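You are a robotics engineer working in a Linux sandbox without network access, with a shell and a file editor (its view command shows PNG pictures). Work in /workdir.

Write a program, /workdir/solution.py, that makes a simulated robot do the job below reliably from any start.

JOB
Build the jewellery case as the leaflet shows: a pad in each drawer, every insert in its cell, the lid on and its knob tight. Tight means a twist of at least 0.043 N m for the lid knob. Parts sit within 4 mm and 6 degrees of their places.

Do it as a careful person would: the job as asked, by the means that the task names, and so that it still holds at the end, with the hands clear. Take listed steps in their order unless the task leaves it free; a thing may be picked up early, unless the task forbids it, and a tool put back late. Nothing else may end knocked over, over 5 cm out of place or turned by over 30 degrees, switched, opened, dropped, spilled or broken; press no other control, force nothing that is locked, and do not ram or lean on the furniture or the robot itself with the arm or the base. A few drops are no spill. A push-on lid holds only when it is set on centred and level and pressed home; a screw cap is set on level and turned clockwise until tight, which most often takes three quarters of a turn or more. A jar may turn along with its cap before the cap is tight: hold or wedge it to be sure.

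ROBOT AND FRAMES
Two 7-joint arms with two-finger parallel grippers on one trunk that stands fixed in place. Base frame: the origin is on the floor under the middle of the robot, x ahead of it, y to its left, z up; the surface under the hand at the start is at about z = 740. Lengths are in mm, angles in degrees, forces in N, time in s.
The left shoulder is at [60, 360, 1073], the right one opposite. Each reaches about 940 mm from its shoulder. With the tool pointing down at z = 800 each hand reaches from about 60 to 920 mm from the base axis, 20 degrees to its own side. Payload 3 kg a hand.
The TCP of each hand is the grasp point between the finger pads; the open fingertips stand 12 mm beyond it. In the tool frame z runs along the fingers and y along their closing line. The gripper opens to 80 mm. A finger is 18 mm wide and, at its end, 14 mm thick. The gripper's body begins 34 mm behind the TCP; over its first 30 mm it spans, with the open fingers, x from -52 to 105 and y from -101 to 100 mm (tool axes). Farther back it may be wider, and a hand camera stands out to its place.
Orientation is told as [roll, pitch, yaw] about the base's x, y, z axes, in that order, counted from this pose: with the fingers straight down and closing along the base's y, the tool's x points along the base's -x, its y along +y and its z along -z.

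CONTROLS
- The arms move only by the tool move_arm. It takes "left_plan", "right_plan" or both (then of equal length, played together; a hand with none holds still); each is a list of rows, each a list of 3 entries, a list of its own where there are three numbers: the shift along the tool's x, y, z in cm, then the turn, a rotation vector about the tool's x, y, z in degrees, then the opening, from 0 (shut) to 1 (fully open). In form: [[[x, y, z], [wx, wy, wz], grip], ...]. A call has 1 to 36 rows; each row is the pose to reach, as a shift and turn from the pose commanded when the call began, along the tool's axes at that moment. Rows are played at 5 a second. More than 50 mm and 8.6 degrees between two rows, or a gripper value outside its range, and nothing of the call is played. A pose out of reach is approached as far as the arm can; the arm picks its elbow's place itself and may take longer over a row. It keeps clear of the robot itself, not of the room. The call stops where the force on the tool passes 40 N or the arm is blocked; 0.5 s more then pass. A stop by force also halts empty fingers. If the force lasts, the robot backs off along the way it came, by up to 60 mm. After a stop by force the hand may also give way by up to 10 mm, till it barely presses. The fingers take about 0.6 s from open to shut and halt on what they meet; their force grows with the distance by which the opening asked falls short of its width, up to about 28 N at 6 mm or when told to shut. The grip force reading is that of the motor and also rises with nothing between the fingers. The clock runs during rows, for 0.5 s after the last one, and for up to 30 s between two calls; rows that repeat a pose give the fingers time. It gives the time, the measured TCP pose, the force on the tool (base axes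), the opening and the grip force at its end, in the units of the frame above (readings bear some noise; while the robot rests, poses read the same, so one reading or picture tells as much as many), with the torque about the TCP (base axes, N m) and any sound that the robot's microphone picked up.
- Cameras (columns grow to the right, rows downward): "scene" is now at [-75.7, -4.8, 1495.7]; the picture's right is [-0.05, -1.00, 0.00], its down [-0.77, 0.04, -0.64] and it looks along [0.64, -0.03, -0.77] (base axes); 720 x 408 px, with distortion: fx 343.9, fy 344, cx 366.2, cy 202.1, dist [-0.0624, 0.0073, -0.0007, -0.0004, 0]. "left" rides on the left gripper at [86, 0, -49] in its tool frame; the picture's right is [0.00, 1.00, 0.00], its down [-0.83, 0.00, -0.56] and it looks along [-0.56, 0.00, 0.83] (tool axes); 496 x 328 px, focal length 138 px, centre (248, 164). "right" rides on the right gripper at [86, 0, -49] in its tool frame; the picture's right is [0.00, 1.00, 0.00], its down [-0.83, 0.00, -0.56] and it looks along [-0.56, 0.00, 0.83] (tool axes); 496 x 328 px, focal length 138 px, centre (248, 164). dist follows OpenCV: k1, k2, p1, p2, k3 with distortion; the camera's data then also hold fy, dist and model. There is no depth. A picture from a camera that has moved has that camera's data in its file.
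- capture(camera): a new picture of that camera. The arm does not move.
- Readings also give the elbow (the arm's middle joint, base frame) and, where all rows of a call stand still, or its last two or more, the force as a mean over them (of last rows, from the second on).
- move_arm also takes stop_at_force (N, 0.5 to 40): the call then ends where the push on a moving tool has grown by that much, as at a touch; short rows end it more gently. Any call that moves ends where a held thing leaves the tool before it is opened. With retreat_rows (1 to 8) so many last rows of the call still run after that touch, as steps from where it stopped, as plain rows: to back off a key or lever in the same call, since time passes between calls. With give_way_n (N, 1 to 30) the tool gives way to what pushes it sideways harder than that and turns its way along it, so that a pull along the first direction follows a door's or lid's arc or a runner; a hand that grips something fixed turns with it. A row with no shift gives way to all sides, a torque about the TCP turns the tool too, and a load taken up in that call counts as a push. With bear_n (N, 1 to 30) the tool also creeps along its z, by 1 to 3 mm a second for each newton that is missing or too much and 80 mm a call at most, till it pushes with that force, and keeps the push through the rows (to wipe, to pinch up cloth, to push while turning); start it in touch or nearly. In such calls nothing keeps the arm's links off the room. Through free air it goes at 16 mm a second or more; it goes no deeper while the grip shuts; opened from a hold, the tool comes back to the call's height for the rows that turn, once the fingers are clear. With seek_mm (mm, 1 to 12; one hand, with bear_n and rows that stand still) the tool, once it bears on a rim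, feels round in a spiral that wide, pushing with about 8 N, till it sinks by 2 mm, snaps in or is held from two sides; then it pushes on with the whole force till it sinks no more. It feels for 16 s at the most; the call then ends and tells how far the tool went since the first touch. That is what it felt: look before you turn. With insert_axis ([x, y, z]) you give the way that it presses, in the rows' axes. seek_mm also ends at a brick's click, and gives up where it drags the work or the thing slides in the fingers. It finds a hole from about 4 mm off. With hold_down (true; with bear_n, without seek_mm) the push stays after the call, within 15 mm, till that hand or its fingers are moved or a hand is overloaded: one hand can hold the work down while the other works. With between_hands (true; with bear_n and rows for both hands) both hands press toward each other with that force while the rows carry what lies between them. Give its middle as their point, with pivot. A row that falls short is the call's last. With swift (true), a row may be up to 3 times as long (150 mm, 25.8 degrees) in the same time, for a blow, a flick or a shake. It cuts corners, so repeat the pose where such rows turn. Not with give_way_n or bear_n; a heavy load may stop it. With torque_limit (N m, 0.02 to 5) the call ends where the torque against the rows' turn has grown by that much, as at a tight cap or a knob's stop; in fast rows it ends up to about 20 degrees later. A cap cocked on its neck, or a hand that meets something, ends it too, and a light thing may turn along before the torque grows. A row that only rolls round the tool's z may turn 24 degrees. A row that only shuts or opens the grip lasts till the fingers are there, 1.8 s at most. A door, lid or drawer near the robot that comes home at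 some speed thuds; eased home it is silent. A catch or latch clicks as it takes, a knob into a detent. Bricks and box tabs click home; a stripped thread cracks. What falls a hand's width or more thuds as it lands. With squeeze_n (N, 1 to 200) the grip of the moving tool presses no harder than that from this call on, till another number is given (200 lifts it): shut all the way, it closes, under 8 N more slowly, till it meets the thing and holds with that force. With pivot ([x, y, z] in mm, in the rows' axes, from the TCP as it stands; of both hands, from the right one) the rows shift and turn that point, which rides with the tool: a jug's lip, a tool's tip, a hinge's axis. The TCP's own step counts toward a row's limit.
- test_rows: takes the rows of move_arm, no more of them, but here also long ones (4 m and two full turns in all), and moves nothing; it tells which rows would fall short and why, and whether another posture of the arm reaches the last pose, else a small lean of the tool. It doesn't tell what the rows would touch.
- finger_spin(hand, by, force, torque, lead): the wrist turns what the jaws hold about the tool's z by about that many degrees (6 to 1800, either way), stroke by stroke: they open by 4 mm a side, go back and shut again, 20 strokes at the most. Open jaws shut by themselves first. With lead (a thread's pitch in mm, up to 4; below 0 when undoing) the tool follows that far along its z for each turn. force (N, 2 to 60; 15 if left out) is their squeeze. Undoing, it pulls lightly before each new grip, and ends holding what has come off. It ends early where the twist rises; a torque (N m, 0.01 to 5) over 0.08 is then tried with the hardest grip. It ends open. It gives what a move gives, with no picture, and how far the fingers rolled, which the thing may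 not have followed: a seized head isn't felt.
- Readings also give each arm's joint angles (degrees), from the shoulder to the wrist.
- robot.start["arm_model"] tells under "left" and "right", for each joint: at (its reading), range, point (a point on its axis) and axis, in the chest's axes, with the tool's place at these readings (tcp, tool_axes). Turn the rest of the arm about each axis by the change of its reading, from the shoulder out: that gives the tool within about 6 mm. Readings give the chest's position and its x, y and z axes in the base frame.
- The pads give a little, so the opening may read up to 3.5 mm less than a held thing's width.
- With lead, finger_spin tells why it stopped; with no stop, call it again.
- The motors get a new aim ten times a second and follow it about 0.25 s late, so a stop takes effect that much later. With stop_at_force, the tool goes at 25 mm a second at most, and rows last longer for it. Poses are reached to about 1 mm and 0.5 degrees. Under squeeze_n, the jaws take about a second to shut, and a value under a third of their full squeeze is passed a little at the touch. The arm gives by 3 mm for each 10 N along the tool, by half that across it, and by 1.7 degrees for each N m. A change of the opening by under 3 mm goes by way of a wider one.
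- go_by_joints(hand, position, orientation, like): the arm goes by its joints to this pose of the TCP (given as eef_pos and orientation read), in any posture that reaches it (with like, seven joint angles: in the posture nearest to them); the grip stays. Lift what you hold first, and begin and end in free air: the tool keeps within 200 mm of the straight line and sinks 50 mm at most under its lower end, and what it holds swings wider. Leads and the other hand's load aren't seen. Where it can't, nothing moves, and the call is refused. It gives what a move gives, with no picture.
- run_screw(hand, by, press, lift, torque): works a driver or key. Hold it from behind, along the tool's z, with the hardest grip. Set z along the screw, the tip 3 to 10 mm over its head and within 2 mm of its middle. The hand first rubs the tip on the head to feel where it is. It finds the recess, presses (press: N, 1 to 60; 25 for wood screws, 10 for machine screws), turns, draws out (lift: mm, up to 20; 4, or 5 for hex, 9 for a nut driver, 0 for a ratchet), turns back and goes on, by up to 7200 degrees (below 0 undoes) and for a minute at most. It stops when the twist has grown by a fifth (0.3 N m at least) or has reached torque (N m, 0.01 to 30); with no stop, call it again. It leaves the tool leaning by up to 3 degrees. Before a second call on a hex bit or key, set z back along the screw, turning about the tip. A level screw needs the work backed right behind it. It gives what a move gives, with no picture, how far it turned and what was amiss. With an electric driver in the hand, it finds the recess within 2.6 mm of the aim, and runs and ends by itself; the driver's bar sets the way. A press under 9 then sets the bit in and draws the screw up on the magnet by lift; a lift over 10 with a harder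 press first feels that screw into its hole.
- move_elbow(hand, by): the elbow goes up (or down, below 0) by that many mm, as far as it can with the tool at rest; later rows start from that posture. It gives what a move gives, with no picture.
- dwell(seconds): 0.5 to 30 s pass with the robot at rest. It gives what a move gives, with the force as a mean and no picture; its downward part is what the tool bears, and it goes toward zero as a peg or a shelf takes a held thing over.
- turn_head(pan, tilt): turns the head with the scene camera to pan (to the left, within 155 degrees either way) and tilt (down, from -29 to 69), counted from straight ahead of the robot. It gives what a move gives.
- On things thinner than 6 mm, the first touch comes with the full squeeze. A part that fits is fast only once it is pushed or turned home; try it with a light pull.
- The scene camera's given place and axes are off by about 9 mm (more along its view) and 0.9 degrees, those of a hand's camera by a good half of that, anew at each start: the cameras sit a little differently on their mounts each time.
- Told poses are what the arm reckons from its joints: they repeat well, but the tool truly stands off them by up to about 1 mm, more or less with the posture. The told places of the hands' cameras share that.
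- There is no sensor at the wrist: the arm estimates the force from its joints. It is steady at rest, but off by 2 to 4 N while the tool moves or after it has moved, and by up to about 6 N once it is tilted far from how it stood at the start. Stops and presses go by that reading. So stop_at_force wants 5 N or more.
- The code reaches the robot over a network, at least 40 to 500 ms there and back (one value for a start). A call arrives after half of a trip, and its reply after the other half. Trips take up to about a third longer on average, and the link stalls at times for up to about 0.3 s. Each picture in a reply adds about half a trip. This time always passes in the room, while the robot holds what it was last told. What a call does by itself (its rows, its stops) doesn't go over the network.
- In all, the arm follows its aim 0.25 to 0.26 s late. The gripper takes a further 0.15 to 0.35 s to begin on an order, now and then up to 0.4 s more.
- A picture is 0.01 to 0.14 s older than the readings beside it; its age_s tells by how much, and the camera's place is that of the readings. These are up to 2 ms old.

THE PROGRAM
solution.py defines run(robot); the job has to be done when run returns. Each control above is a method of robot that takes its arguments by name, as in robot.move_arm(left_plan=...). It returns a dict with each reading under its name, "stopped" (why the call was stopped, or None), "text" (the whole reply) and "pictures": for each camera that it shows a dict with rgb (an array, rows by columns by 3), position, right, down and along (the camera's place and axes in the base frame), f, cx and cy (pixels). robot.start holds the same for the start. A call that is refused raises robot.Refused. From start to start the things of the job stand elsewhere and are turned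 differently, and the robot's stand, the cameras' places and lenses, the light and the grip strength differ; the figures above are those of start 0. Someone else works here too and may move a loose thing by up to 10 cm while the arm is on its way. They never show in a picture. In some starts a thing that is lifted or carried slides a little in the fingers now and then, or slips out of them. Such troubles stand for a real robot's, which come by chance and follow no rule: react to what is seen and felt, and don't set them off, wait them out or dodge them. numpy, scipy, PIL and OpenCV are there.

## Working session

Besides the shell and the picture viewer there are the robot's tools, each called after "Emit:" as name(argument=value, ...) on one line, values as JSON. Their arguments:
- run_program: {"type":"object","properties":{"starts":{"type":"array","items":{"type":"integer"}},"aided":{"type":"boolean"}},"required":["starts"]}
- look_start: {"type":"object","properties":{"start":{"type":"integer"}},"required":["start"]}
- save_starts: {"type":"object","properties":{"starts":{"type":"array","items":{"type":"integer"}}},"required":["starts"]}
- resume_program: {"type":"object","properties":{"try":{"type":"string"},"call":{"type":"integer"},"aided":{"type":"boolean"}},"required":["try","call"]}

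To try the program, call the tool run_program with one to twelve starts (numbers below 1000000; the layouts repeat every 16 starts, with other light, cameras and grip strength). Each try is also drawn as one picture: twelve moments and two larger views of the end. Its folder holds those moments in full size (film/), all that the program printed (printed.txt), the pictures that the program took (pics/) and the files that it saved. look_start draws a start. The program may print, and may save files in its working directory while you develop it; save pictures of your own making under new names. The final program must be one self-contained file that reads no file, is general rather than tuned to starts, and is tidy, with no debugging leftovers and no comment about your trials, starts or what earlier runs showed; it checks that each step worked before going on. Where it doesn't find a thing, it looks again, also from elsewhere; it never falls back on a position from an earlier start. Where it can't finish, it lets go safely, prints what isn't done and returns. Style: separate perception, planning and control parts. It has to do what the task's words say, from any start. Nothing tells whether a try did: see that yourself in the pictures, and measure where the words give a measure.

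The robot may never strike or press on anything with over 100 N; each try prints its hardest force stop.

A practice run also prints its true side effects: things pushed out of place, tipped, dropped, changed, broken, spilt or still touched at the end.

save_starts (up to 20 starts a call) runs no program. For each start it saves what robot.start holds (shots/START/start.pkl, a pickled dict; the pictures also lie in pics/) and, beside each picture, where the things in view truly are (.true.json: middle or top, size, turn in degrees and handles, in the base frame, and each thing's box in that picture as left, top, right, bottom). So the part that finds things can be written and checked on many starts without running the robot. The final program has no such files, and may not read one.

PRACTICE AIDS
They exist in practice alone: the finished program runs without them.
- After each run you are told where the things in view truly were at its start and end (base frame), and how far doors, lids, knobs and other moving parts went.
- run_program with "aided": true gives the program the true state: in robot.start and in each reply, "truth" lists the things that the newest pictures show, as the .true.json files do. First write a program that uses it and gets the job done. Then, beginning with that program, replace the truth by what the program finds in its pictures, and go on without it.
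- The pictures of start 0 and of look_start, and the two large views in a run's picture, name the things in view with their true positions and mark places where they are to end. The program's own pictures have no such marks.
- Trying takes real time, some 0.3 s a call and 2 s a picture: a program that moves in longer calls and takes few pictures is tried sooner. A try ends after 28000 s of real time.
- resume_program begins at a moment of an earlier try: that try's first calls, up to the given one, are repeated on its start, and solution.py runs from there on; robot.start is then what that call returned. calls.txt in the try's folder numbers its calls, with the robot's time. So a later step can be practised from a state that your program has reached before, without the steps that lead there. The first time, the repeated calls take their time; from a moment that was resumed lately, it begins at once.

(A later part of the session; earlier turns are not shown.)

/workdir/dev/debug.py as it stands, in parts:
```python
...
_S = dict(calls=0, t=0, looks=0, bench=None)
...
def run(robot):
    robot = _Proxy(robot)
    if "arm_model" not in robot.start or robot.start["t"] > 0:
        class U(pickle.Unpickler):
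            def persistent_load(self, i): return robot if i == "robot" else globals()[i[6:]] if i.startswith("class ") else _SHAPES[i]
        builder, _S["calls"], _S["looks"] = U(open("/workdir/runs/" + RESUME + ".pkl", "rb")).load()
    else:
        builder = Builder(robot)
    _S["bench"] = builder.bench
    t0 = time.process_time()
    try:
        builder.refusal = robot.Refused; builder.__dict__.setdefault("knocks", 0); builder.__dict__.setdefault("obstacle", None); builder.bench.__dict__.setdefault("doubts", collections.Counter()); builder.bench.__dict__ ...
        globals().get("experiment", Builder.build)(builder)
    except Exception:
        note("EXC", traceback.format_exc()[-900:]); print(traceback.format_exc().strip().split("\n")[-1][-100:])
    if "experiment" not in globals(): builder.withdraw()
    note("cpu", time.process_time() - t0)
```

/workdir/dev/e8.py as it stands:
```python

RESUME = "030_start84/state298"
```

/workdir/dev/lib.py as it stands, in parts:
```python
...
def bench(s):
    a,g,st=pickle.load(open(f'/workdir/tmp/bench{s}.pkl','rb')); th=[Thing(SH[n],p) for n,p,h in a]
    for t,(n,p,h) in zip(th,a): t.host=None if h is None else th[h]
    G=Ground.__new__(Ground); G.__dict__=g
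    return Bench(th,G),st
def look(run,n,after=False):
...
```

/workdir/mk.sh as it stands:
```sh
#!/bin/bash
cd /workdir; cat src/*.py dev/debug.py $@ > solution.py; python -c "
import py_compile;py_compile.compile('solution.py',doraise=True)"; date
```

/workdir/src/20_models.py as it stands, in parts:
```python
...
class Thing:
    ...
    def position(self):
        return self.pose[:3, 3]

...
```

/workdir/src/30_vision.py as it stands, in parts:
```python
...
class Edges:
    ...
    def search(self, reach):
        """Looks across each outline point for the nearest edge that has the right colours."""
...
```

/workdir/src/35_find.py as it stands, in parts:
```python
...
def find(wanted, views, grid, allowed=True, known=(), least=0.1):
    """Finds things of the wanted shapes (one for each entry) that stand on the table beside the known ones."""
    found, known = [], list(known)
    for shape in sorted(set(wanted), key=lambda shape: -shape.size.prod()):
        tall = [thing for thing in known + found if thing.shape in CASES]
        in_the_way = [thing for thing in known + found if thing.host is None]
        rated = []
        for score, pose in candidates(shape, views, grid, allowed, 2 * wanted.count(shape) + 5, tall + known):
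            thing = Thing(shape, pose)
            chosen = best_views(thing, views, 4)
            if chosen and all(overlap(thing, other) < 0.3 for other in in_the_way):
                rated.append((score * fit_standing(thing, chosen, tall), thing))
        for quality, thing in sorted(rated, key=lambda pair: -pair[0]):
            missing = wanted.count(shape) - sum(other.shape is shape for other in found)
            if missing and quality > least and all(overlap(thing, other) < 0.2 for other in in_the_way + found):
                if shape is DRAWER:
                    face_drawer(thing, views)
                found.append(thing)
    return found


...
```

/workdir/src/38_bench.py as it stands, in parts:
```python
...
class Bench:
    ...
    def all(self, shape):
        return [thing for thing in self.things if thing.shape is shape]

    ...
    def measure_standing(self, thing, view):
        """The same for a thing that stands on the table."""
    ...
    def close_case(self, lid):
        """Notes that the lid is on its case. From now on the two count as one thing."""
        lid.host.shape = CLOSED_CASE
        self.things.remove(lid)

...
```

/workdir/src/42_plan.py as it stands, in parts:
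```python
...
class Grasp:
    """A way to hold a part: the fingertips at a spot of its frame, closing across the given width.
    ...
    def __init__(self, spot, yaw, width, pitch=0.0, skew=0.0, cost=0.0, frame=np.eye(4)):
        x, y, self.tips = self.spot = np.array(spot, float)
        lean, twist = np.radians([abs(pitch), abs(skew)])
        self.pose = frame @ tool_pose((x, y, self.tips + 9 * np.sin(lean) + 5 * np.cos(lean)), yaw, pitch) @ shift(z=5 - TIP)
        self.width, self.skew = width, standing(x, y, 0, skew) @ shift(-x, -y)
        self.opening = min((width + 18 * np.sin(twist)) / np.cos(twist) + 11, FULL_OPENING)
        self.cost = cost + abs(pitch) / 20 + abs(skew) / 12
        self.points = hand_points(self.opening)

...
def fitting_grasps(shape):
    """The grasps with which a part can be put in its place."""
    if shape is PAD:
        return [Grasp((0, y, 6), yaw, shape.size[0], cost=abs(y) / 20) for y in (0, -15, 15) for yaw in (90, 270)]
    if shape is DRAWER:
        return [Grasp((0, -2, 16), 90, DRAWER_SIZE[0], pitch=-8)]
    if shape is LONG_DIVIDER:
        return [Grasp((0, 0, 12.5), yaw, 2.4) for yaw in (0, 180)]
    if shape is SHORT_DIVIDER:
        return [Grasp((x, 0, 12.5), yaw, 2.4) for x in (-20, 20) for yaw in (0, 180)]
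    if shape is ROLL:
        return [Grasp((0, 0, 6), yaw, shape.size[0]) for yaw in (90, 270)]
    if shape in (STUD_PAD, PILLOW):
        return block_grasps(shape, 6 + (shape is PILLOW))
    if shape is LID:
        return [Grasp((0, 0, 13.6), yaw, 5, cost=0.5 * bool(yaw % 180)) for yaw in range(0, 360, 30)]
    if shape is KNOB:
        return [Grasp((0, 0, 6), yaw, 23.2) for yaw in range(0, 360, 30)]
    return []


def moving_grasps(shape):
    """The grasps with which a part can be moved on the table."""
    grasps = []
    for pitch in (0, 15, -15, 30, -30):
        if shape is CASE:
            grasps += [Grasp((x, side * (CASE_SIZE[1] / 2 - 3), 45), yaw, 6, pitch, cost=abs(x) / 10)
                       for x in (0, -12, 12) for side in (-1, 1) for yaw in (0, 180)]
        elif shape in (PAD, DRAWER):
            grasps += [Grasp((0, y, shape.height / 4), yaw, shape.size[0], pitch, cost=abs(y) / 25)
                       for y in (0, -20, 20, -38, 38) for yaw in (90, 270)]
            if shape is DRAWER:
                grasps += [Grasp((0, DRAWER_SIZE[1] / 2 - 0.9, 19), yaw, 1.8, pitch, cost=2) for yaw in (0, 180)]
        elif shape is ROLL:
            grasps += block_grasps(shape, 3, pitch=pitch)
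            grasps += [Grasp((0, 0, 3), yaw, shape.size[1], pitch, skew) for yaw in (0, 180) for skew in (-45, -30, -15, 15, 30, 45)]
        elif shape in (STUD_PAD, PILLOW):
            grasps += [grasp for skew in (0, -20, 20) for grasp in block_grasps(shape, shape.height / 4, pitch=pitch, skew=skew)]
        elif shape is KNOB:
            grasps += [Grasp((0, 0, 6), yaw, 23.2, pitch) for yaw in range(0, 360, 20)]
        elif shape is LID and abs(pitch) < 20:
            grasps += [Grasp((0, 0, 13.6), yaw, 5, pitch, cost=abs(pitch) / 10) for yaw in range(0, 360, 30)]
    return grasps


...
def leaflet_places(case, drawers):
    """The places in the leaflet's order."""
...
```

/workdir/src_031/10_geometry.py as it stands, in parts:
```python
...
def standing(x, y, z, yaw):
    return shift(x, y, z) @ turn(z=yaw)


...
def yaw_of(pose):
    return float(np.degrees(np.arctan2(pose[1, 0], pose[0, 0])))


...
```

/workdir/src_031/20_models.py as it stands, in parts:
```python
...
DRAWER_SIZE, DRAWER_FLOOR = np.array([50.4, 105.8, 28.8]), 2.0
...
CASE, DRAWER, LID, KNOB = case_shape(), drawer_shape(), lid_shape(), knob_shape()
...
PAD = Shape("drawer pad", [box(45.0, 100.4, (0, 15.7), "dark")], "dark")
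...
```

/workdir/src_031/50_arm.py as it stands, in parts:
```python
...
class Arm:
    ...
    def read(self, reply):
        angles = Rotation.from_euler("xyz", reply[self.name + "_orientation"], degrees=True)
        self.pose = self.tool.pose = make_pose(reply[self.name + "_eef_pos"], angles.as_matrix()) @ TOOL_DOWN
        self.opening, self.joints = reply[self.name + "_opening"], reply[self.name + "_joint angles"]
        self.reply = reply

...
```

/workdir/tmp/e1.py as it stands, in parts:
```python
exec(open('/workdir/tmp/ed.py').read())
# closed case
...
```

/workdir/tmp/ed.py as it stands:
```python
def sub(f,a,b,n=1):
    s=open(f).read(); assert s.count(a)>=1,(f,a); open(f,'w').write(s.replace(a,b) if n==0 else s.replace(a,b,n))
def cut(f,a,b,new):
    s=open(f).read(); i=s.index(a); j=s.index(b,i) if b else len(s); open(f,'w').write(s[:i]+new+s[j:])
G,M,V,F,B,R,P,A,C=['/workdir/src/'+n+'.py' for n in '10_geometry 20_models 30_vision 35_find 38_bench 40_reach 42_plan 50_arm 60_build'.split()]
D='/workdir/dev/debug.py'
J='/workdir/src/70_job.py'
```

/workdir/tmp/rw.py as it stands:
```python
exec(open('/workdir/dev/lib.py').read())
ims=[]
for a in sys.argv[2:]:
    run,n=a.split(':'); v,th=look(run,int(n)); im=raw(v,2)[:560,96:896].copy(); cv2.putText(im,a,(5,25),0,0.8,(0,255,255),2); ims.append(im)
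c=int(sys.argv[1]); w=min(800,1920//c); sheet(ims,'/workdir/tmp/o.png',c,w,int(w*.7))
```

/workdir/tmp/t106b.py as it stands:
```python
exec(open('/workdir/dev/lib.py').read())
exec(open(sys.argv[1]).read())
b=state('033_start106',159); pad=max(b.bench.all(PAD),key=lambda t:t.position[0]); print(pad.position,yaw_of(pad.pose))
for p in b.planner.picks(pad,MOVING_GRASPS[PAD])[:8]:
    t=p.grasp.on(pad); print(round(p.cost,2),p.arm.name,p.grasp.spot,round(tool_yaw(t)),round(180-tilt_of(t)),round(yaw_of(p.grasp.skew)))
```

```bash
cd /workdir && cat > tmp/e2.py <<'EOF'
exec(open('/workdir/tmp/ed.py').read())
sub(P,'''    for pitch in (0, 15, -15, 30, -30):
        if shape is CASE:
''','''    for pitch in (0, 15, -15, 30, -30, 45, -45):
        if shape is CASE and abs(pitch) < 40:
''')
sub(P,'''            if shape is DRAWER:
                grasps += [Grasp((0, DRAWER_SIZE[1] / 2 - 0.9, 19), yaw, 1.8, pitch, cost=2) for yaw in (0, 180)]
''','''            if shape is PAD:
                grasps += [Grasp((0, y, shape.height / 4), yaw, shape.size[0], pitch, skew, cost=2)
                           for y in (0, -25, 25) for yaw in (90, 270) for skew in (-30, -15, 15, 30)]
            elif abs(pitch) < 40:
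                grasps += [Grasp((0, DRAWER_SIZE[1] / 2 - 0.9, 19), yaw, 1.8, pitch, cost=2) for yaw in (0, 180)]
''')
sub(P,'''        elif shape is LID and abs(pitch) < 20:
            grasps += [Grasp((0, 0, 13.6), yaw, 5, pitch, cost=abs(pitch) / 10) for yaw in range(0, 360, 30)]''','''        elif shape is LID and abs(pitch) < 40:
            grasps += [Grasp((0, 0, 13.6), yaw, 5, pitch, cost=pitch ** 2 / 150) for yaw in range(0, 360, 30)]''')
sub(P,'self.cost = cost + abs(pitch) / 20 + abs(skew) / 12','self.cost = cost + abs(pitch) / 20 + 2 * (abs(pitch) > 40) + abs(skew) / 12')
sub(D,'''    _S["bench"] = builder.bench
''','''    _S["bench"] = builder.bench
    if builder.places and builder.places[-1].host.shape is LID:
        lid = builder.places[-1].host; builder.places[-1] = leaflet_places(builder.case, [])[-1]
        if lid.host is builder.case: builder.bench.close_case(lid)
''')
EOF
python tmp/e2.py; echo "" > tmp/x0.py; python tmp/t106b.py tmp/x0.py; python tmp/mc.py | head -3
cat > tmp/t111.py <<'EOF'
exec(open('/workdir/dev/lib.py').read())
def note(*a): print(*[x.shape.name if isinstance(x,Thing) else np.round(x,2) if isinstance(x,(np.ndarray,float)) else x for x in a if not isinstance(x,View)])
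for n in (78,88,89,90,91,92,93,94):
    v,th=look('033_start111',n); b=v.bench; lid=b.all(LID)[0]; case=b.all(CASE)[0]
    print(n,lid.position.round(1),round(yaw_of(lid.pose),1),case.position.round(1),round(yaw_of(case.pose),1))
    b.close_case(lid); p=case.pose
    b.measure_standing(case,v); print('   ',case.position.round(1),round(yaw_of(case.pose),1))
    case.pose=p@standing(50,-60,0,20); b.measure_standing(case,v) ; b.search(case,[v]); print('   ',case.position.round(1),round(yaw_of(case.pose),1))
EOF
python tmp/t111.py
```

```text
[895.41 325.26 740.  ] 123.45850679922788
6.42 left [ 0.   25.    3.92] -162 30 -15
6.42 left [ 0.   25.    3.92] 18 30 -15
7.39 left [ 0.   25.    3.92] 3 15 -30
7.46 left [ 0.   25.    3.92] -177 15 -30
7.6 left [ 0.   25.    3.92] 3 30 -30
7.78 left [ 0.   25.    3.92] -177 30 -30
8.79 left [ 0.   38.    3.92] -147 45 0
10.81 left [ 0.   25.    3.92] -162 45 -15
Counter({'drawer pad': 288, 'ring roll': 288, 'drawer': 276, 'stud pad': 191, 'watch pillow': 190, 'lid': 96, 'knob': 96}) Counter({'drawer pad': 4, 'ring roll': 4, 'stud pad': 4, 'lid': 3}) 24.026235818862915
('033_start113', 'drawer pad', array([973., 254.]), 95, [919, 1101], 25)
('032_start99', 'ring roll', array([ 709., -476.]), 164, [1058, 659], 10)
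78 [496.8 -42.4 798.9] -178.6 [496.8 -42.4 739.9] -178.6
standing closed case 0.94 [ 1.97 -0.26  0.   -0.   -0.   -0.01]
    [494.9 -42.2 739.9] -178.7
standing closed case 0.01 [-1.12  0.47 -0.    0.    0.   -0.55]
search closed case [array([494.9 , -42.15, 740.  ])]
    [494.9 -42.2 740. ] -178.7
88 [494.9 -42.2 798.6] -178.7 [496.8 -42.4 739.9] -178.6
standing closed case 0.74 [1.76 0.62 0.   0.   0.   0.05]
    [495.1 -43.  739.9] -178.6
standing closed case 0.0 [0. 0. 0. 0. 0. 0.]
search closed case [array([495.12, -42.93, 740.  ])]
    [495.1 -42.9 740. ] -178.7
89 [494.9 -42.2 798.6] -178.7 [496.8 -42.4 739.9] -178.6
standing closed case 0.98 [ 0.    1.31 -0.    0.    0.   -0.24]
    [496.9 -43.7 739.9] -178.9
standing closed case 0.01 [ 5.24  4.86  0.   -0.   -0.    3.01]
search closed case [array([496.84, -43.67, 740.  ])]
    [496.8 -43.7 740. ] -178.9
90 [496.2 -39.  798.8] -178.8 [498.2 -39.2 740. ] -178.8
standing closed case 0.74 [2.96 4.77 0.   0.   0.   0.25]
    [495.3 -44.  740. ] -178.5
standing closed case 0.0 [0. 0. 0. 0. 0. 0.]
search closed case [array([495.29, -44.03, 740.  ])]
    [495.3 -44.  740. ] -178.5
91 [496.2 -39.  798.8] -178.8 [498.2 -39.2 740. ] -178.8
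standing closed case 0.98 [1.58 5.42 0.   0.   0.   0.19]
    [496.7 -44.7 740. ] -178.6
standing closed case 0.0 [ 0.03 -8.4   0.    0.    0.    6.31]
search closed case [array([496.75, -44.63, 740.  ])]
    [496.7 -44.6 740. ] -178.6
92 [496.2 -39.  798.8] -178.8 [498.2 -39.2 740. ] -178.8
standing closed case 0.99 [ 2.74  5.05  0.   -0.   -0.    0.05]
    [495.5 -44.3 740. ] -178.7
standing closed case 0.0 [-2.61  0.13  0.    0.   -0.    2.45]
search closed case [array([495.52, -44.37, 740.  ])]
    [495.5 -44.4 740. ] -178.7
93 [496.2 -39.  798.8] -178.8 [498.2 -39.2 740. ] -178.8
standing closed case 0.93 [ 2.51  5.49  0.   -0.   -0.    0.16]
    [495.8 -44.7 740. ] -178.6
standing closed case 0.01 [-1.05 -8.83  0.    0.   -0.    0.64]
search closed case [array([495.77, -44.63, 740.  ])]
    [495.8 -44.6 740. ] -178.6
94 [496.2 -39.  798.8] -178.8 [498.2 -39.2 740. ] -178.8
standing closed case 0.93 [ 2.12  5.14  0.    0.   -0.    0.42]
    [496.1 -44.4 740. ] -178.4
standing closed case 0.04 [-1.43 -3.24  0.    0.    0.   26.07]
search closed case [array([496.18, -44.38, 740.  ])]
    [496.2 -44.4 740. ] -178.4
```

```bash
cd /workdir && python - <<'EOF'
exec(open('/workdir/tmp/ed.py').read())
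sub(D,'"/workdir/runs/" + RESUME + ".pkl"','"/workdir/runs/" + min(RESUME, key=lambda r: abs(r[0] - robot.start["t"]))[1] + ".pkl"')
EOF
grep -n "CHECKPOINT" runs/033_start106/log.txt | tail -4; cat runs/033_start106/log.txt | grep -v "JOINTS\|arrive" | tail -22 | cut -c1-160
echo 'RESUME = [(400, "033_start106/state159"), (957, "033_start111/state500")]' > dev/e8.py; ./mk.sh dev/e8.py
```

```text
107:[140 357] CHECKPOINT
114:[150 376] CHECKPOINT
122:[159 404] CHECKPOINT
140:[177 438] CHECKPOINT
[177 438] room drawer pad None
[177 438] EXC Traceback (most recent call last):
  File "solution.py", line 2847, in run
    globals().get("experiment", Builder.build)(builder)
    ~~~~~~~~~~~~~~~~~~~~~~~~~~~~~~~~~~~~~~~~~~^^^^^^^^^
  File "solution.py", line 2727, in build
    self.step(place)
    ~~~~~~~~~^^^^^^^
  File "solution.py", line 2715, in step
    return self.fill(place) if self.sited else self.set_up_case()
           ~~~~~~~~~^^^^^^^
  File "solution.py", line 2649, in fill
    self.make_way(min(blockers or spare, key=place.is_ready_for))
    ~~~~~~~~~~~~~^^^^^^^^^^^^^^^^^^^^^^^^^^^^^^^^^^^^^^^^^^^^^^^^
  File "solution.py", line 2604, in make_way
    self.make_room(thing)
    ~~~~~~~~~~~~~~^^^^^^^
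  File "solution.py", line 2613, in make_room
    raise Stuck(f"the {thing.shape.name} can't be taken hold of")
<run_path>.Stuck: the drawer pad can't be taken hold of

[178 441] cpu 76.75
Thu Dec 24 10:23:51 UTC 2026
```

Emit:
resume_program(try="033_start106", call=159)

```text
start 106: the program ran to its end; ended at 1401 s after 445 calls; force stops 0; side effects: none; picture: runs/034_start106/film.png
truly, at the start (base frame, mm): jewellery case middle [732.0, -2.0, 774.0], turned -115.0 degrees; small drawer middle [532.0, 120.0, 755.0], turned 174.0 degrees; drawer pad middle [639.0, 160.0, 748.0], turned -86.0 degrees; small drawer middle [497.0, 267.0, 755.0], turned -99.0 degrees; drawer pad middle [669.0, 237.0, 748.0], turned 81.0 degrees; small drawer middle [463.0, 398.0, 755.0], turned -18.0 degrees; drawer pad middle [832.0, 340.0, 748.0], turned 125.0 degrees; long divider middle [601.0, 480.0, 759.0], turned -7.0 degrees; short divider middle [597.0, 448.0, 759.0], turned -7.0 degrees; short divider middle [593.0, 416.0, 759.0], turned -7.0 degrees; ring roll middle [562.0, -22.0, 748.0], turned -115.0 degrees; ring roll middle [478.0, -218.0, 748.0], turned 20.0 degrees; ring roll middle [465.0, -133.0, 748.0], turned -78.0 degrees; watch pillow middle [565.0, -105.0, 753.0], turned -128.0 degrees; stud pad middle [553.0, -270.0, 748.0], turned -50.0 degrees; watch pillow middle [659.0, -325.0, 753.0], turned -73.0 degrees
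truly, at the end (base frame, mm): jewellery case middle [581.0, 17.0, 774.0], turned -150.0 degrees; small drawer middle [578.0, 23.0, 759.0], turned -150.0 degrees; small drawer middle [530.0, -5.0, 759.0], turned -150.0 degrees; small drawer middle [626.0, 51.0, 759.0], turned -150.0 degrees; long divider middle [582.0, 17.0, 793.0], turned -150.0 degrees; short divider middle [605.0, 31.0, 793.0], turned -60.0 degrees; short divider middle [559.0, 4.0, 793.0], turned -60.0 degrees; ring roll middle [623.0, 53.0, 787.0], turned -150.0 degrees; ring roll middle [614.0, 66.0, 787.0], turned 30.0 degrees; ring roll middle [607.0, 80.0, 787.0], turned 30.0 degrees; watch pillow middle [548.0, -31.0, 792.0], turned -150.0 degrees; stud pad middle [569.0, 40.0, 787.0], turned 30.0 degrees; watch pillow middle [594.0, -4.0, 792.0], turned -149.0 degrees; stud pad middle [523.0, 12.0, 787.0], turned -149.0 degrees; window lid middle [581.0, 17.0, 809.0], turned 30.0 degrees; lid knob middle [581.0, 17.0, 824.0], turned -79.0 degrees
```

Emit:
resume_program(try="033_start111", call=500)

```text
start 111: the program ran to its end; ended at 1292 s after 106 calls; force stops 0; side effects: none; picture: runs/035_start111/film.png
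truly, at the start (base frame, mm): jewellery case middle [745.0, -22.0, 774.0], turned -23.0 degrees; small drawer middle [501.0, 86.0, 755.0], turned -93.0 degrees; drawer pad middle [541.0, -20.0, 748.0], turned -50.0 degrees; small drawer middle [618.0, 181.0, 755.0], turned -89.0 degrees; drawer pad middle [720.0, 300.0, 748.0], turned -109.0 degrees; small drawer middle [460.0, 286.0, 755.0], turned -154.0 degrees; drawer pad middle [759.0, 153.0, 748.0], turned 7.0 degrees; long divider middle [587.0, 431.0, 759.0], turned 1.0 degrees; short divider middle [587.0, 399.0, 759.0], turned 1.0 degrees; short divider middle [588.0, 367.0, 759.0], turned 1.0 degrees; ring roll middle [521.0, -235.0, 748.0], turned -17.0 degrees; ring roll middle [651.0, -411.0, 748.0], turned -116.0 degrees; ring roll middle [583.0, -505.0, 748.0], turned 158.0 degrees; watch pillow middle [590.0, -159.0, 753.0], turned -176.0 degrees; stud pad middle [512.0, -394.0, 748.0], turned 140.0 degrees; watch pillow middle [485.0, -156.0, 753.0], turned 168.0 degrees
truly, at the end (base frame, mm): jewellery case middle [493.0, 71.0, 774.0], turned 178.0 degrees; long divider middle [494.0, 71.0, 793.0], turned 178.0 degrees; short divider middle [520.0, 71.0, 793.0], turned -92.0 degrees; short divider middle [467.0, 72.0, 793.0], turned -92.0 degrees; ring roll middle [547.0, 79.0, 787.0], turned -2.0 degrees; ring roll middle [548.0, 110.0, 787.0], turned 178.0 degrees; ring roll middle [547.0, 95.0, 787.0], turned -3.0 degrees; watch pillow middle [493.0, 46.0, 792.0], turned 178.0 degrees; stud pad middle [494.0, 97.0, 787.0], turned 178.0 degrees; watch pillow middle [440.0, 47.0, 792.0], turned 178.0 degrees; stud pad middle [441.0, 98.0, 787.0], turned -1.0 degrees; window lid middle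 [493.0, 71.0, 809.0], turned 179.0 degrees; lid knob middle [493.0, 71.0, 824.0], turned 66.0 degrees; yellow t-shirt middle [559.0, -688.0, 773.0], its own corners (two of the hem, then the upper outer ends) [[539.0, -737.0, 746.0], [545.0, -671.0, 745.0], [539.0, -603.0, 745.0], [597.0, -754.0, 745.0]], the middle of its top edge [574.0, -633.0, 765.0], 20% lying open; carton tray middle [664.0, -690.0, 775.0], turned -90.0 degrees; ring box lid middle [611.0, 753.0, 750.0], turned 7.0 degrees
```

```bash
cd /workdir; grep -v "JOINTS\|arrive\|CHECKPOINT" runs/034_start106/log.txt | head -40 | cut -c1-170; echo ....; grep -v "JOINTS\|arrive\|CHECKPOINT" runs/034_start106/log.txt | tail -26 | cut -c1-170; echo; grep -v "JOINTS\|arrive\|CHECKPOINT" runs/035_start111/log.txt | cut -c1-170
```

```text
[159 0] fill a pad in a drawer (0.00,left,[685. 200. 740.])
[161 408] standing drawer 0.97 [-0.02 -0.09 -0.   -0.   -0.   -0.05] v49
[163 411] standing drawer pad 1.00 [-0.91 -0.1   0.   -0.    0.    0.06] v50
[165 415] feel [  0.44   0.24 -16.3 ] [  0.    0.2 -16.8] [ 0.3 -0.3  1.3] False
[166 417] grip drawer pad 44.50 45.00 31.30
[168 422] measure drawer pad 0.83 [-0.01  0.    0.45 -0.    0.22  0.  ] v51
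[168 422] measure drawer 0.92 [-0.02 -0.24 -0.    0.    0.    0.04] v51
[173 431] feel [ -0.   -0.  -11.2] [  0.1  -0.5 -10.4] [ 0.4 -0.4  0. ] False
[173 431] short 0.80
[177 440] feel [  0.    0.  -35.3] [  0.4   0.2 -32.5] [-0.3  0.1  1.2] True
[177 440] excess drawer pad -0.20
[178 440] fill a pad in a drawer None
[178 440] aside drawer pad (7.81,left,[820. 335.])
[181 448] standing drawer pad 0.86 [-0.7  -0.51  0.    0.    0.   -0.24] v52
[183 452] feel [ -0.12  -0.03 -17.98] [ -0.1   0.1 -18.1] [-0.7  0.7 -1.8] False
[184 454] grip drawer pad 44.60 45.00 31.10
[186 459] feel [ -0.16   0.26 -12.2 ] [ -0.2   0.7 -12.5] [ 0.6  1.  -1.7] False
[188 461] fill a pad in a drawer (1.01,left,[820. 335. 740.])
[190 465] standing drawer 0.91 [-0.07  0.42  0.   -0.   -0.   -0.13] v53
[192 468] standing drawer pad 1.00 [-0.87  1.22  0.   -0.    0.   -1.48] v54
[194 472] feel [  0.08   0.74 -15.7 ] [  0.5   1.3 -15.2] [ 1.6  0.  -0.1] False
[195 474] grip drawer pad 44.50 45.00 31.10
[197 480] measure drawer pad 0.50 [-0.01  0.    0.64 -0.   -0.26  0.  ] v55
[197 480] measure drawer 0.84 [-0.1  -0.5  -0.    0.   -0.    0.04] v55
[203 492] feel [ -0.   -0.  -11.6] [  0.2  -0.3 -11.7] [ 0.  -0.7 -0.5] False
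[203 492] short -0.10
[207 500] feel [  0.    0.  -35.7] [  0.8   0.5 -33. ] [ 0.1  0.1 -0.1] True
[207 500] excess drawer pad -0.30
[208 501] fill a drawer in its bay (0.80,left,[538.   156.82 740.  ])
[210 503] standing drawer 0.95 [ 0.06  0.22 -0.   -0.   -0.    0.14] v56
[212 507] feel [  0.33  -0.32 -28.  ] [  0.6  -0.7 -28.1] [ 0.9 -0.1 -0.8] False
[213 508] grip drawer 49.70 50.40 7.70
[215 514] feel [  0.23   0.03 -12.5 ] [  0.6  -0.2 -12.2] [ 0.6 -0.9 -1. ] False
[217 517] fill a drawer in its bay (0.40,left,[518.1  127.21 740.  ])
[219 519] standing case 0.85 [-0.11  0.15  0.    0.    0.   -0.18] v57
[221 522] standing drawer 0.94 [-0.24  0.68  0.   -0.   -0.   -0.04] v58
[223 526] feel [  0.56   0.42 -18.76] [  0.9   0.3 -18.9] [ 0.8 -0.6 -0.2] False
[224 528] grip drawer 49.40 50.40 7.30
[229 538] drawer in [  1.36 -75.16   4.91] [ 0.5  0.  -1.2] None
[233 542] standing case 0.81 [ 1.23  0.42 -0.    0.    0.    0.57] v59
....
[563 1206] feel [  0.21  -0.73 -13.9 ] [  0.3  -0.7 -14. ] [ 0.8  0.5 -0.2] False
[564 1207] grip lid 3.50 5 31.60
[566 1213] measure lid 0.71 [ 0.05  0.    1.32 -0.    0.32  0.13] v116
[566 1213] measure case 0.87 [ 0.66 -0.15 -0.01  0.    0.   -0.02] v116
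[568 1217] feel [ -0.    -0.   -19.48] [  0.3  -0.2 -17.9] [2.8 2.5 1.3] False
[568 1217] short -1.42
[569 1218] feel [-0. -0. -6.] [-0.5  0.2 -0.4] [0.6 1.2 5.1] True
[574 1226] feel [  0.    0.  -18.2] [  0.1   0.5 -16.1] [-2.2 -0.4  5. ] False
[574 1226] excess lid -0.90
[575 1227] fill the knob (1.00,right,[ 573.12 -436.58  740.  ])
[577 1231] standing closed case 0.96 [-0.59  0.13 -0.   -0.    0.    0.07] v117
[580 1239] standing knob 0.79 [-1.16 -0.17  0.   -0.    0.   -0.  ] v118
[582 1243] feel [ -0.11  -0.05 -22.6 ] [  0.6   0.2 -22.5] [-0.3  1.5  0. ] False
[583 1244] grip knob 22.60 23.20 30.60
[586 1254] measure closed case 0.93 [ 0.04 -0.19 -0.   -0.   -0.    0.02] v119
[588 1259] feel [ -0.   -0.  -22.3] [ -0.7  -0.4 -18.9] [0.  0.7 0.4] True
[588 1259] short 0.40
[590 1261] feel [ 0.   0.  -0.7] [ 0.  0. -1.] [-0.1  0.9  0.6] False
[591 1281] spin [581.2  18.8 832.3] None (fingers rolled: 360.0,strokes: 3)
[593 1310] spin [580.9  18.2 831.1] None (fingers rolled: 360.0,strokes: 3)
[595 1340] spin [580.5  19.  831.8] None (fingers rolled: 360.0,strokes: 3)
[597 1377] spin [580.4  17.1 831.9] the twist at the wrist rose to the torque asked for (fingers rolled: 313.0,strokes: 4,stopped: the twist at the wrist rose to the torq
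[599 1391] spin [581.1  18.  832.1] the twist at the wrist rose to the torque asked for (fingers rolled: 2.0,strokes: 2,stopped: the twist at the wrist rose to the torque
[602 1396] feel [  0.    0.  -17.8] [ -0.4   0.3 -14.5] [0.9 0.8 0.3] True
[602 1396] excess knob 0.30
[604 1401] cpu 32.89

[509 973] fallen 16.18 1.00 ([ 576.74 -110.55  749.  ],62.98)
[517 989] fallen 18.60 0.92 ([ 576.62 -110.56  748.42],65.05)
[517 989] options 0 ()
[517 989] room knob (closed case,1.21,left,[493.99  77.6 ])
[517 989] shove closed case [496.83 -42.37] [493.99  77.6 ]
[518 995] wound (-84.60,28.50,65.30,111.80,-30.60,59.20,-134.60)
[519 997] unwound right (-31.30,13.60,5.90,112.80,-1.60,54.00,-154.00)
[521 1002] standing closed case 0.81 [1.7  0.79 0.   0.   0.   0.13] v88
[523 1007] feel [  0.69   0.22 -44.41] [  1.   0. -44.] [1.6 0.8 0. ] False
[524 1012] feel [ -2.84 119.97  -0.  ] [ -3.4 120.3  -0.3] [ 0.2 -4.2 -2.3] False
[528 1016] standing closed case 0.74 [0.62 0.96 0.   0.   0.   0.6 ] v89
[537 1033] fallen 17.65 1.00 ([ 576.51 -111.98  749.73],63.37)
[545 1049] fallen 41.94 0.97 ([ 576.06 -112.    749.44],63.74)
[545 1049] options 365 (1.80,1.90,1.90)
[545 1049] turn over knob left [ 0.    0.   -6.76] lean 25.00 38.74 tilt 63.74 0.00 0.00 [ 505. -115.]
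[550 1066] feel [  0.    -0.   -30.04] [  0.4   0.  -30.1] [-1.9 -1.9  2. ] False
[551 1067] grip knob 23.00 23.20 19.70
[555 1077] feel [ -0.4    0.57 -25.07] [ -0.6   0.7 -24.5] [ 1.5 -2.3  3. ] False
[566 1096] fallen 23.59 0.84 ([ 502.87 -116.1   751.45],0.00)
[574 1113] fallen 39.37 0.96 ([ 502.93 -116.13  750.34],4.62)
[574 1113] fill the knob (0.00,right,[ 502.93 -116.13  740.  ])
[577 1125] standing closed case 0.97 [ 0.42 -1.25  0.   -0.   -0.   -0.04] v106
[579 1129] standing knob 0.93 [ 0.91 -0.05  0.    0.   -0.    0.  ] v107
[581 1133] feel [  0.42   0.02 -23.1 ] [  1.4  -0.4 -23.5] [ 1.6 -0.6  0.9] False
[582 1134] grip knob 23.00 23.20 20.20
[584 1139] measure closed case 0.98 [-1.36  0.24  0.   -0.   -0.    0.05] v108
[590 1150] feel [ -0.    -0.   -22.31] [  0.9  -0.4 -18.9] [ 0.5 -0.6  3. ] True
[590 1150] short 0.41
[592 1152] feel [ 0.    0.   -0.31] [0.  0.1 0.1] [ 0.2 -0.6  2.6] False
[593 1172] spin [492.   72.2 832.3] None (fingers rolled: 360.0,strokes: 3)
[595 1202] spin [492.3  70.6 833.3] None (fingers rolled: 360.0,strokes: 4)
[597 1232] spin [491.3  72.1 832.7] None (fingers rolled: 360.0,strokes: 4)
[599 1269] spin [492.9  71.2 832.9] the twist at the wrist rose to the torque asked for (fingers rolled: 318.0,strokes: 5,stopped: the twist at the wrist rose to the torq
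[601 1282] spin [493.1  72.  832.8] the twist at the wrist rose to the torque asked for (fingers rolled: 2.0,strokes: 2,stopped: the twist at the wrist rose to the torque
[604 1287] feel [  0.     0.   -17.91] [  0.1   0.3 -14.2] [ 0.2 -1.4  2. ] True
[604 1287] excess knob 0.71
[606 1292] cpu 17.04
```

```bash
cd /workdir && ./mk.sh; for s in 107 108 109 114; do echo "== $s"; grep -v "JOINTS\|arrive\|CHECKPOINT" runs/033_start$s/log.txt | grep -B6 -A5 "SETBACK \(something\|the case has\)" | cut -c1-170; done
```

```text
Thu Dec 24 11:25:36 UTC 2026
== 107
[448 895] aside watch pillow (2.63,right,[ 520. -580.])
[450 899] standing watch pillow 0.68 [-1.2   1.09 -0.   -0.    0.    3.21] v70
[450 899] lengthwise 1.75
[452 903] feel [ -0.28  -0.07 -25.13] [ -0.2  -0.3 -24.8] [-0.3 -1.4  3.2] False
[454 908] grip watch pillow 36.80 48.60 3.60
[456 912] feel [  0.1  -0.3 -12.4] [-0.1 -0.3 -3. ] [-0.6 -1.2  1.9] True
[457 913] SETBACK something is in the watch pillow's way
[459 918] feel [  0.1  -0.4 -26.3] [  0.2  -0.7 -18.6] [-0.9 -1.   3.2] True
[469 936] fill a watch pillow (0.00,right,[ 520. -490.  740.])
[471 941] standing case 0.97 [ 0.41 -0.02 -0.   -0.   -0.   -0.01] v75
[473 945] standing watch pillow 0.81 [1.87 3.38 0.   0.   0.   1.46] v76
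[473 945] lengthwise 3.50
== 108
[199 414] out -1.00
[199 414] fill a drawer in its bay (0.97,left,[730. 200. 740.])
[202 422] standing drawer 0.89 [ 1.1   0.15  0.   -0.   -0.    0.55] v35
[204 426] feel [ -0.5   -0.05 -28.5 ] [ -0.5   0.9 -29.5] [-1.7  0.1  0. ] False
[205 428] grip drawer 49.90 50.40 8.70
[208 437] feel [  0.16   0.9  -12.  ] [-0.2  0.4 -1.6] [-0.3  0.5  0.3] True
[209 438] SETBACK something is in the drawer's way
[211 446] feel [ -0.9    0.65 -25.3 ] [  0.1   0.7 -17.6] [-1.3  0.2  0.6] True
[221 464] search case ([538.39  58.88 740.  ])
[221 464] fill a drawer in its bay (0.00,left,[715. 290. 740.])
[224 471] standing drawer 1.00 [ 0.53 -1.23  0.   -0.   -0.    0.09] v40
[226 475] feel [  0.67   0.03 -27.7 ] [  0.9  -0.1 -28.3] [-1.4  0.6  0.5] False
== 109
[221 548] standing drawer 1.00 [ 0.35 -0.24  0.   -0.   -0.    0.19] v56
[223 552] feel [  0.04   0.51 -18.86] [  0.1   0.5 -18.8] [-1.1  1.5  1.1] False
[224 554] grip drawer 49.20 50.40 7.40
[231 569] drawer in [  0.69 -76.66   4.2 ] [ 0.6  1.9 -0.4] None
[235 573] standing case 0.02 [ 0.27 -5.79  0.    0.    0.   -0.26] v57
[235 573] search case ([538.73 -50.8  740.  ])
[235 573] SETBACK the case has moved
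[237 576] standing case 0.84 [-0.11  0.    0.    0.   -0.    0.11] v58
[237 576] out inf
[246 596] fallen 181.65 0.79 ([539.33  57.12 754.4 ],0.00)
[254 620] fallen 312.08 0.96 ([539.11  57.13 754.4 ],0.00)
[254 620] fill a drawer in its bay (0.40,left,[539.11  57.13 740.  ])
--
[339 790] standing drawer 1.00 [ 0.64  0.52 -0.   -0.   -0.   -0.16] v80
[341 794] feel [  0.36   0.45 -18.96] [  0.3   0.8 -18.8] [ 0.1 -0.1  2.8] False
[342 795] grip drawer 48.80 50.40 10.20
[349 810] drawer in [ 54.63 -75.64   4.4 ] [-0.3  2.9  0.6] None
[353 814] standing case 0.02 [-2.12 -0.71  0.    0.    0.    8.96] v81
[353 814] search case ([543.64 -78.48 740.  ])
[353 814] SETBACK the case has moved
[355 818] standing case 0.94 [0.06 0.32 0.   0.   0.   0.11] v82
[355 818] out inf
[364 837] fallen 180.42 0.88 ([482.54  23.9  754.4 ],0.00)
[372 862] fallen 325.06 0.94 ([482.79  23.59 754.4 ],0.00)
[372 862] site 14 6.92 ([580. 100.],120.00)
--
[389 913] feel [  0.64   0.3  -12.8 ] [  0.8   1.2 -12.8] [-0.7  0.4  1.1] False
[391 916] fill a drawer in its bay (0.83,left,[ 505. -130.  740.])
[393 920] standing drawer 0.95 [-0.22  1.62  0.    0.    0.   -0.11] v93
[395 925] feel [ -0.13   0.41 -27.78] [  0.   -0.1 -27.4] [-0.1  1.5  2.5] False
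[396 927] grip drawer 48.80 50.40 14.40
[398 936] feel [ -0.96   0.14 -14.  ] [-0.6  0.1 -4.9] [ 1.  -0.1  1.4] True
[399 938] SETBACK something is in the drawer's way
[402 948] feel [  1.07   0.59 -25.5 ] [ 0.2  0.  -7.2] [0.4 0.8 0.9] True
[412 967] search case ()
[412 967] search case ()
[412 967] search case ()
[412 967] search case ([454.67 339.34 740.  ])
== 114
[23 49] site 14 12.48 ([600.   0.],150.00)
[23 49] aside drawer (2.49,left,[700. 275.])
[26 87] standing drawer 0.96 [ 0.24 -0.02 -0.   -0.   -0.   -0.25] v10
[28 91] feel [  0.46  -0.38 -27.6 ] [  0.1  -1.  -28.1] [-2.   0.4 -0.1] False
[29 93] grip drawer 49.50 50.40 7.60
[31 100] feel [  0.23   0.4  -11.7 ] [ 0.5  0.  -1.1] [-2.1 -0.9  0.7] True
[32 101] SETBACK something is in the drawer's way
[35 110] feel [ -0.23   0.1  -26.2 ] [  0.   -0.1 -12.1] [-2.5  0.1  0.7] True
[45 129] search drawer ()
[54 146] fallen 201.79 0.98 ([504.66 394.74 754.4 ],0.00)
[62 170] fallen 397.97 0.98 ([504.42 395.16 754.4 ],0.00)
[65 181] standing case 0.90 [ 0.74  0.15  0.    0.    0.   -0.19] v23
```

```bash
cd /workdir && grep -v "JOINTS\|arrive\|CHECKPOINT" runs/033_start109/log.txt | sed -n '/^\[372 862\] site/,/long divider/p' | cut -c1-170
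```

```text
[372 862] site 14 6.92 ([580. 100.],120.00)
[374 875] standing case 0.91 [ 0.07  0.08 -0.   -0.    0.    0.15] v91
[376 880] feel [  0.25   0.26 -29.7 ] [  1.1   0.4 -29.5] [1.2 0.9 2.4] False
[377 881] grip case 5.90 6 44.10
[379 889] feel [ -0.92   0.09 -12.3 ] [ -1.1   0.2 -11.8] [ 1.4  0.6 -2.6] True
[381 891] fill a drawer in its bay None
[381 891] aside drawer (4.26,left,[ 505. -130.])
[383 897] standing drawer 0.70 [ 0.46 -1.37  0.   -0.   -0.    0.34] v92
[385 901] feel [ -0.85  -0.54 -15.7 ] [ -1.5   0.  -15. ] [0.8 0.4 3. ] False
[386 902] grip drawer 1.70 1.80 8.20
[389 913] feel [  0.64   0.3  -12.8 ] [  0.8   1.2 -12.8] [-0.7  0.4  1.1] False
[391 916] fill a drawer in its bay (0.83,left,[ 505. -130.  740.])
[393 920] standing drawer 0.95 [-0.22  1.62  0.    0.    0.   -0.11] v93
[395 925] feel [ -0.13   0.41 -27.78] [  0.   -0.1 -27.4] [-0.1  1.5  2.5] False
[396 927] grip drawer 48.80 50.40 14.40
[398 936] feel [ -0.96   0.14 -14.  ] [-0.6  0.1 -4.9] [ 1.  -0.1  1.4] True
[399 938] SETBACK something is in the drawer's way
[402 948] feel [  1.07   0.59 -25.5 ] [ 0.2  0.  -7.2] [0.4 0.8 0.9] True
[412 967] search case ()
[412 967] search case ()
[412 967] search case ()
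[412 967] search case ([454.67 339.34 740.  ])
[421 986] fallen 178.59 0.96 ([601.09 323.13 754.4 ],0.00)
[429 1010] fallen 348.68 0.90 ([600.71 323.5  754.4 ],0.00)
[429 1010] site 14 5.39 ([540.  40.],180.00)
[431 1023] standing case 0.89 [ 0.3  -0.03  0.   -0.    0.    0.26] v106
[433 1027] feel [ -0.07  -0.23 -29.5 ] [ -0.3  -0.8 -29.1] [-0.4  1.2  1.9] False
[434 1028] grip case 5.90 6 43.70
[436 1037] feel [  1.11   0.7  -12.1 ] [  1.2   0.7 -11.3] [ 0.1  0.9 -0.4] False
[438 1039] fill a drawer in its bay (0.00,left,[600.71 323.5  740.  ])
[440 1043] standing drawer 0.96 [ 0.51  0.11  0.    0.   -0.    0.08] v107
[442 1047] feel [  0.37  -0.28 -28.1 ] [  0.4  -0.8 -28.1] [-0.5  0.6  1.8] False
[443 1050] grip drawer 49.50 50.40 6.60
[445 1058] feel [  0.7   -0.37 -12.4 ] [  1.1  -0.2 -12.2] [-0.5  0.5  1.8] True
[447 1061] fill a drawer in its bay (0.40,left,[485.  163.8 740. ])
[449 1063] standing case 0.96 [ 0.29 -0.21  0.    0.    0.   -0.55] v108
[451 1066] standing drawer 0.92 [ 0.06 -1.01  0.   -0.   -0.   -0.46] v109
[453 1070] feel [ -0.24   0.28 -18.66] [  0.3  -0.3 -18.3] [-0.5  2.3  1.7] False
[454 1073] grip drawer 48.80 50.40 10.20
[461 1087] drawer in [ 54.01 -75.33   4.5 ] [0.5 2.9 1.6] None
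[465 1092] standing case 0.92 [-0.67  0.23 -0.    0.    0.   -0.47] v110
[465 1092] out 75.50
[467 1097] feel [  0.43  -0.04 -18.05] [  0.1   0.  -18.3] [0.3 1.1 2.2] False
[468 1100] grip drawer 48.80 50.40 7.30
[469 1103] drawer in [ 55.17 -32.35   4.09] [0.8 1.2 0.3] None
[473 1107] standing case 0.93 [ 0.12 -0.04  0.    0.    0.   -0.07] v111
[473 1107] out 30.00
[475 1111] feel [  0.67   0.14 -14.5 ] [  1.1   0.  -14.1] [-0.5  0.8  2.5] False
[476 1114] feel [ -0.8  -41.99   0.  ] [ -1.3 -41.8   0.4] [0.9 3.4 0.1] False
[479 1118] standing case 0.94 [-0.05  0.1  -0.    0.    0.    0.19] v112
[479 1118] out -1.00
[479 1118] fill the long divider (0.00,left,[711.67 461.07 745.  ])
```

```bash
cd /workdir && python tmp/rw.py 3 033_start109:91 033_start109:92 033_start109:93 033_start109:94 033_start109:97 033_start109:106; grep -n "" runs/033_start109/calls.txt | sed -n 372,405p | cut -c1-200
```

```text
372:372 862.7 s capture
373:373 875.1 s move_arm
374:374 875.4 s capture
375:375 877.5 s move_arm
376:376 879.5 s move_arm
377:377 880.9 s move_arm
378:378 886.5 s move_arm
379:379 888.7 s move_arm
380:380 890.1 s move_arm
381:381 891.3 s move_arm
382:382 896.9 s move_arm
383:383 897.3 s capture
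384:384 899.3 s move_arm
385:385 900.9 s move_arm
386:386 902.5 s move_arm
387:387 908.9 s move_arm
388:388 911.5 s move_arm
389:389 913.3 s move_arm
390:390 914.6 s move_arm
391:391 915.5 s move_arm
392:392 920.1 s move_arm
393:393 920.4 s capture
394:394 922.9 s move_arm
395:395 924.8 s move_arm
396:396 927.1 s move_arm
397:397 934.9 s move_arm
398:398 936.5 s move_arm
399:399 937.5 s move_arm
400:400 943.8 s move_arm
401:401 946.4 s move_arm
402:402 948.0 s move_arm
403:403 949.4 s move_arm
404:404 950.5 s move_arm
405:405 953.3 s move_arm
```

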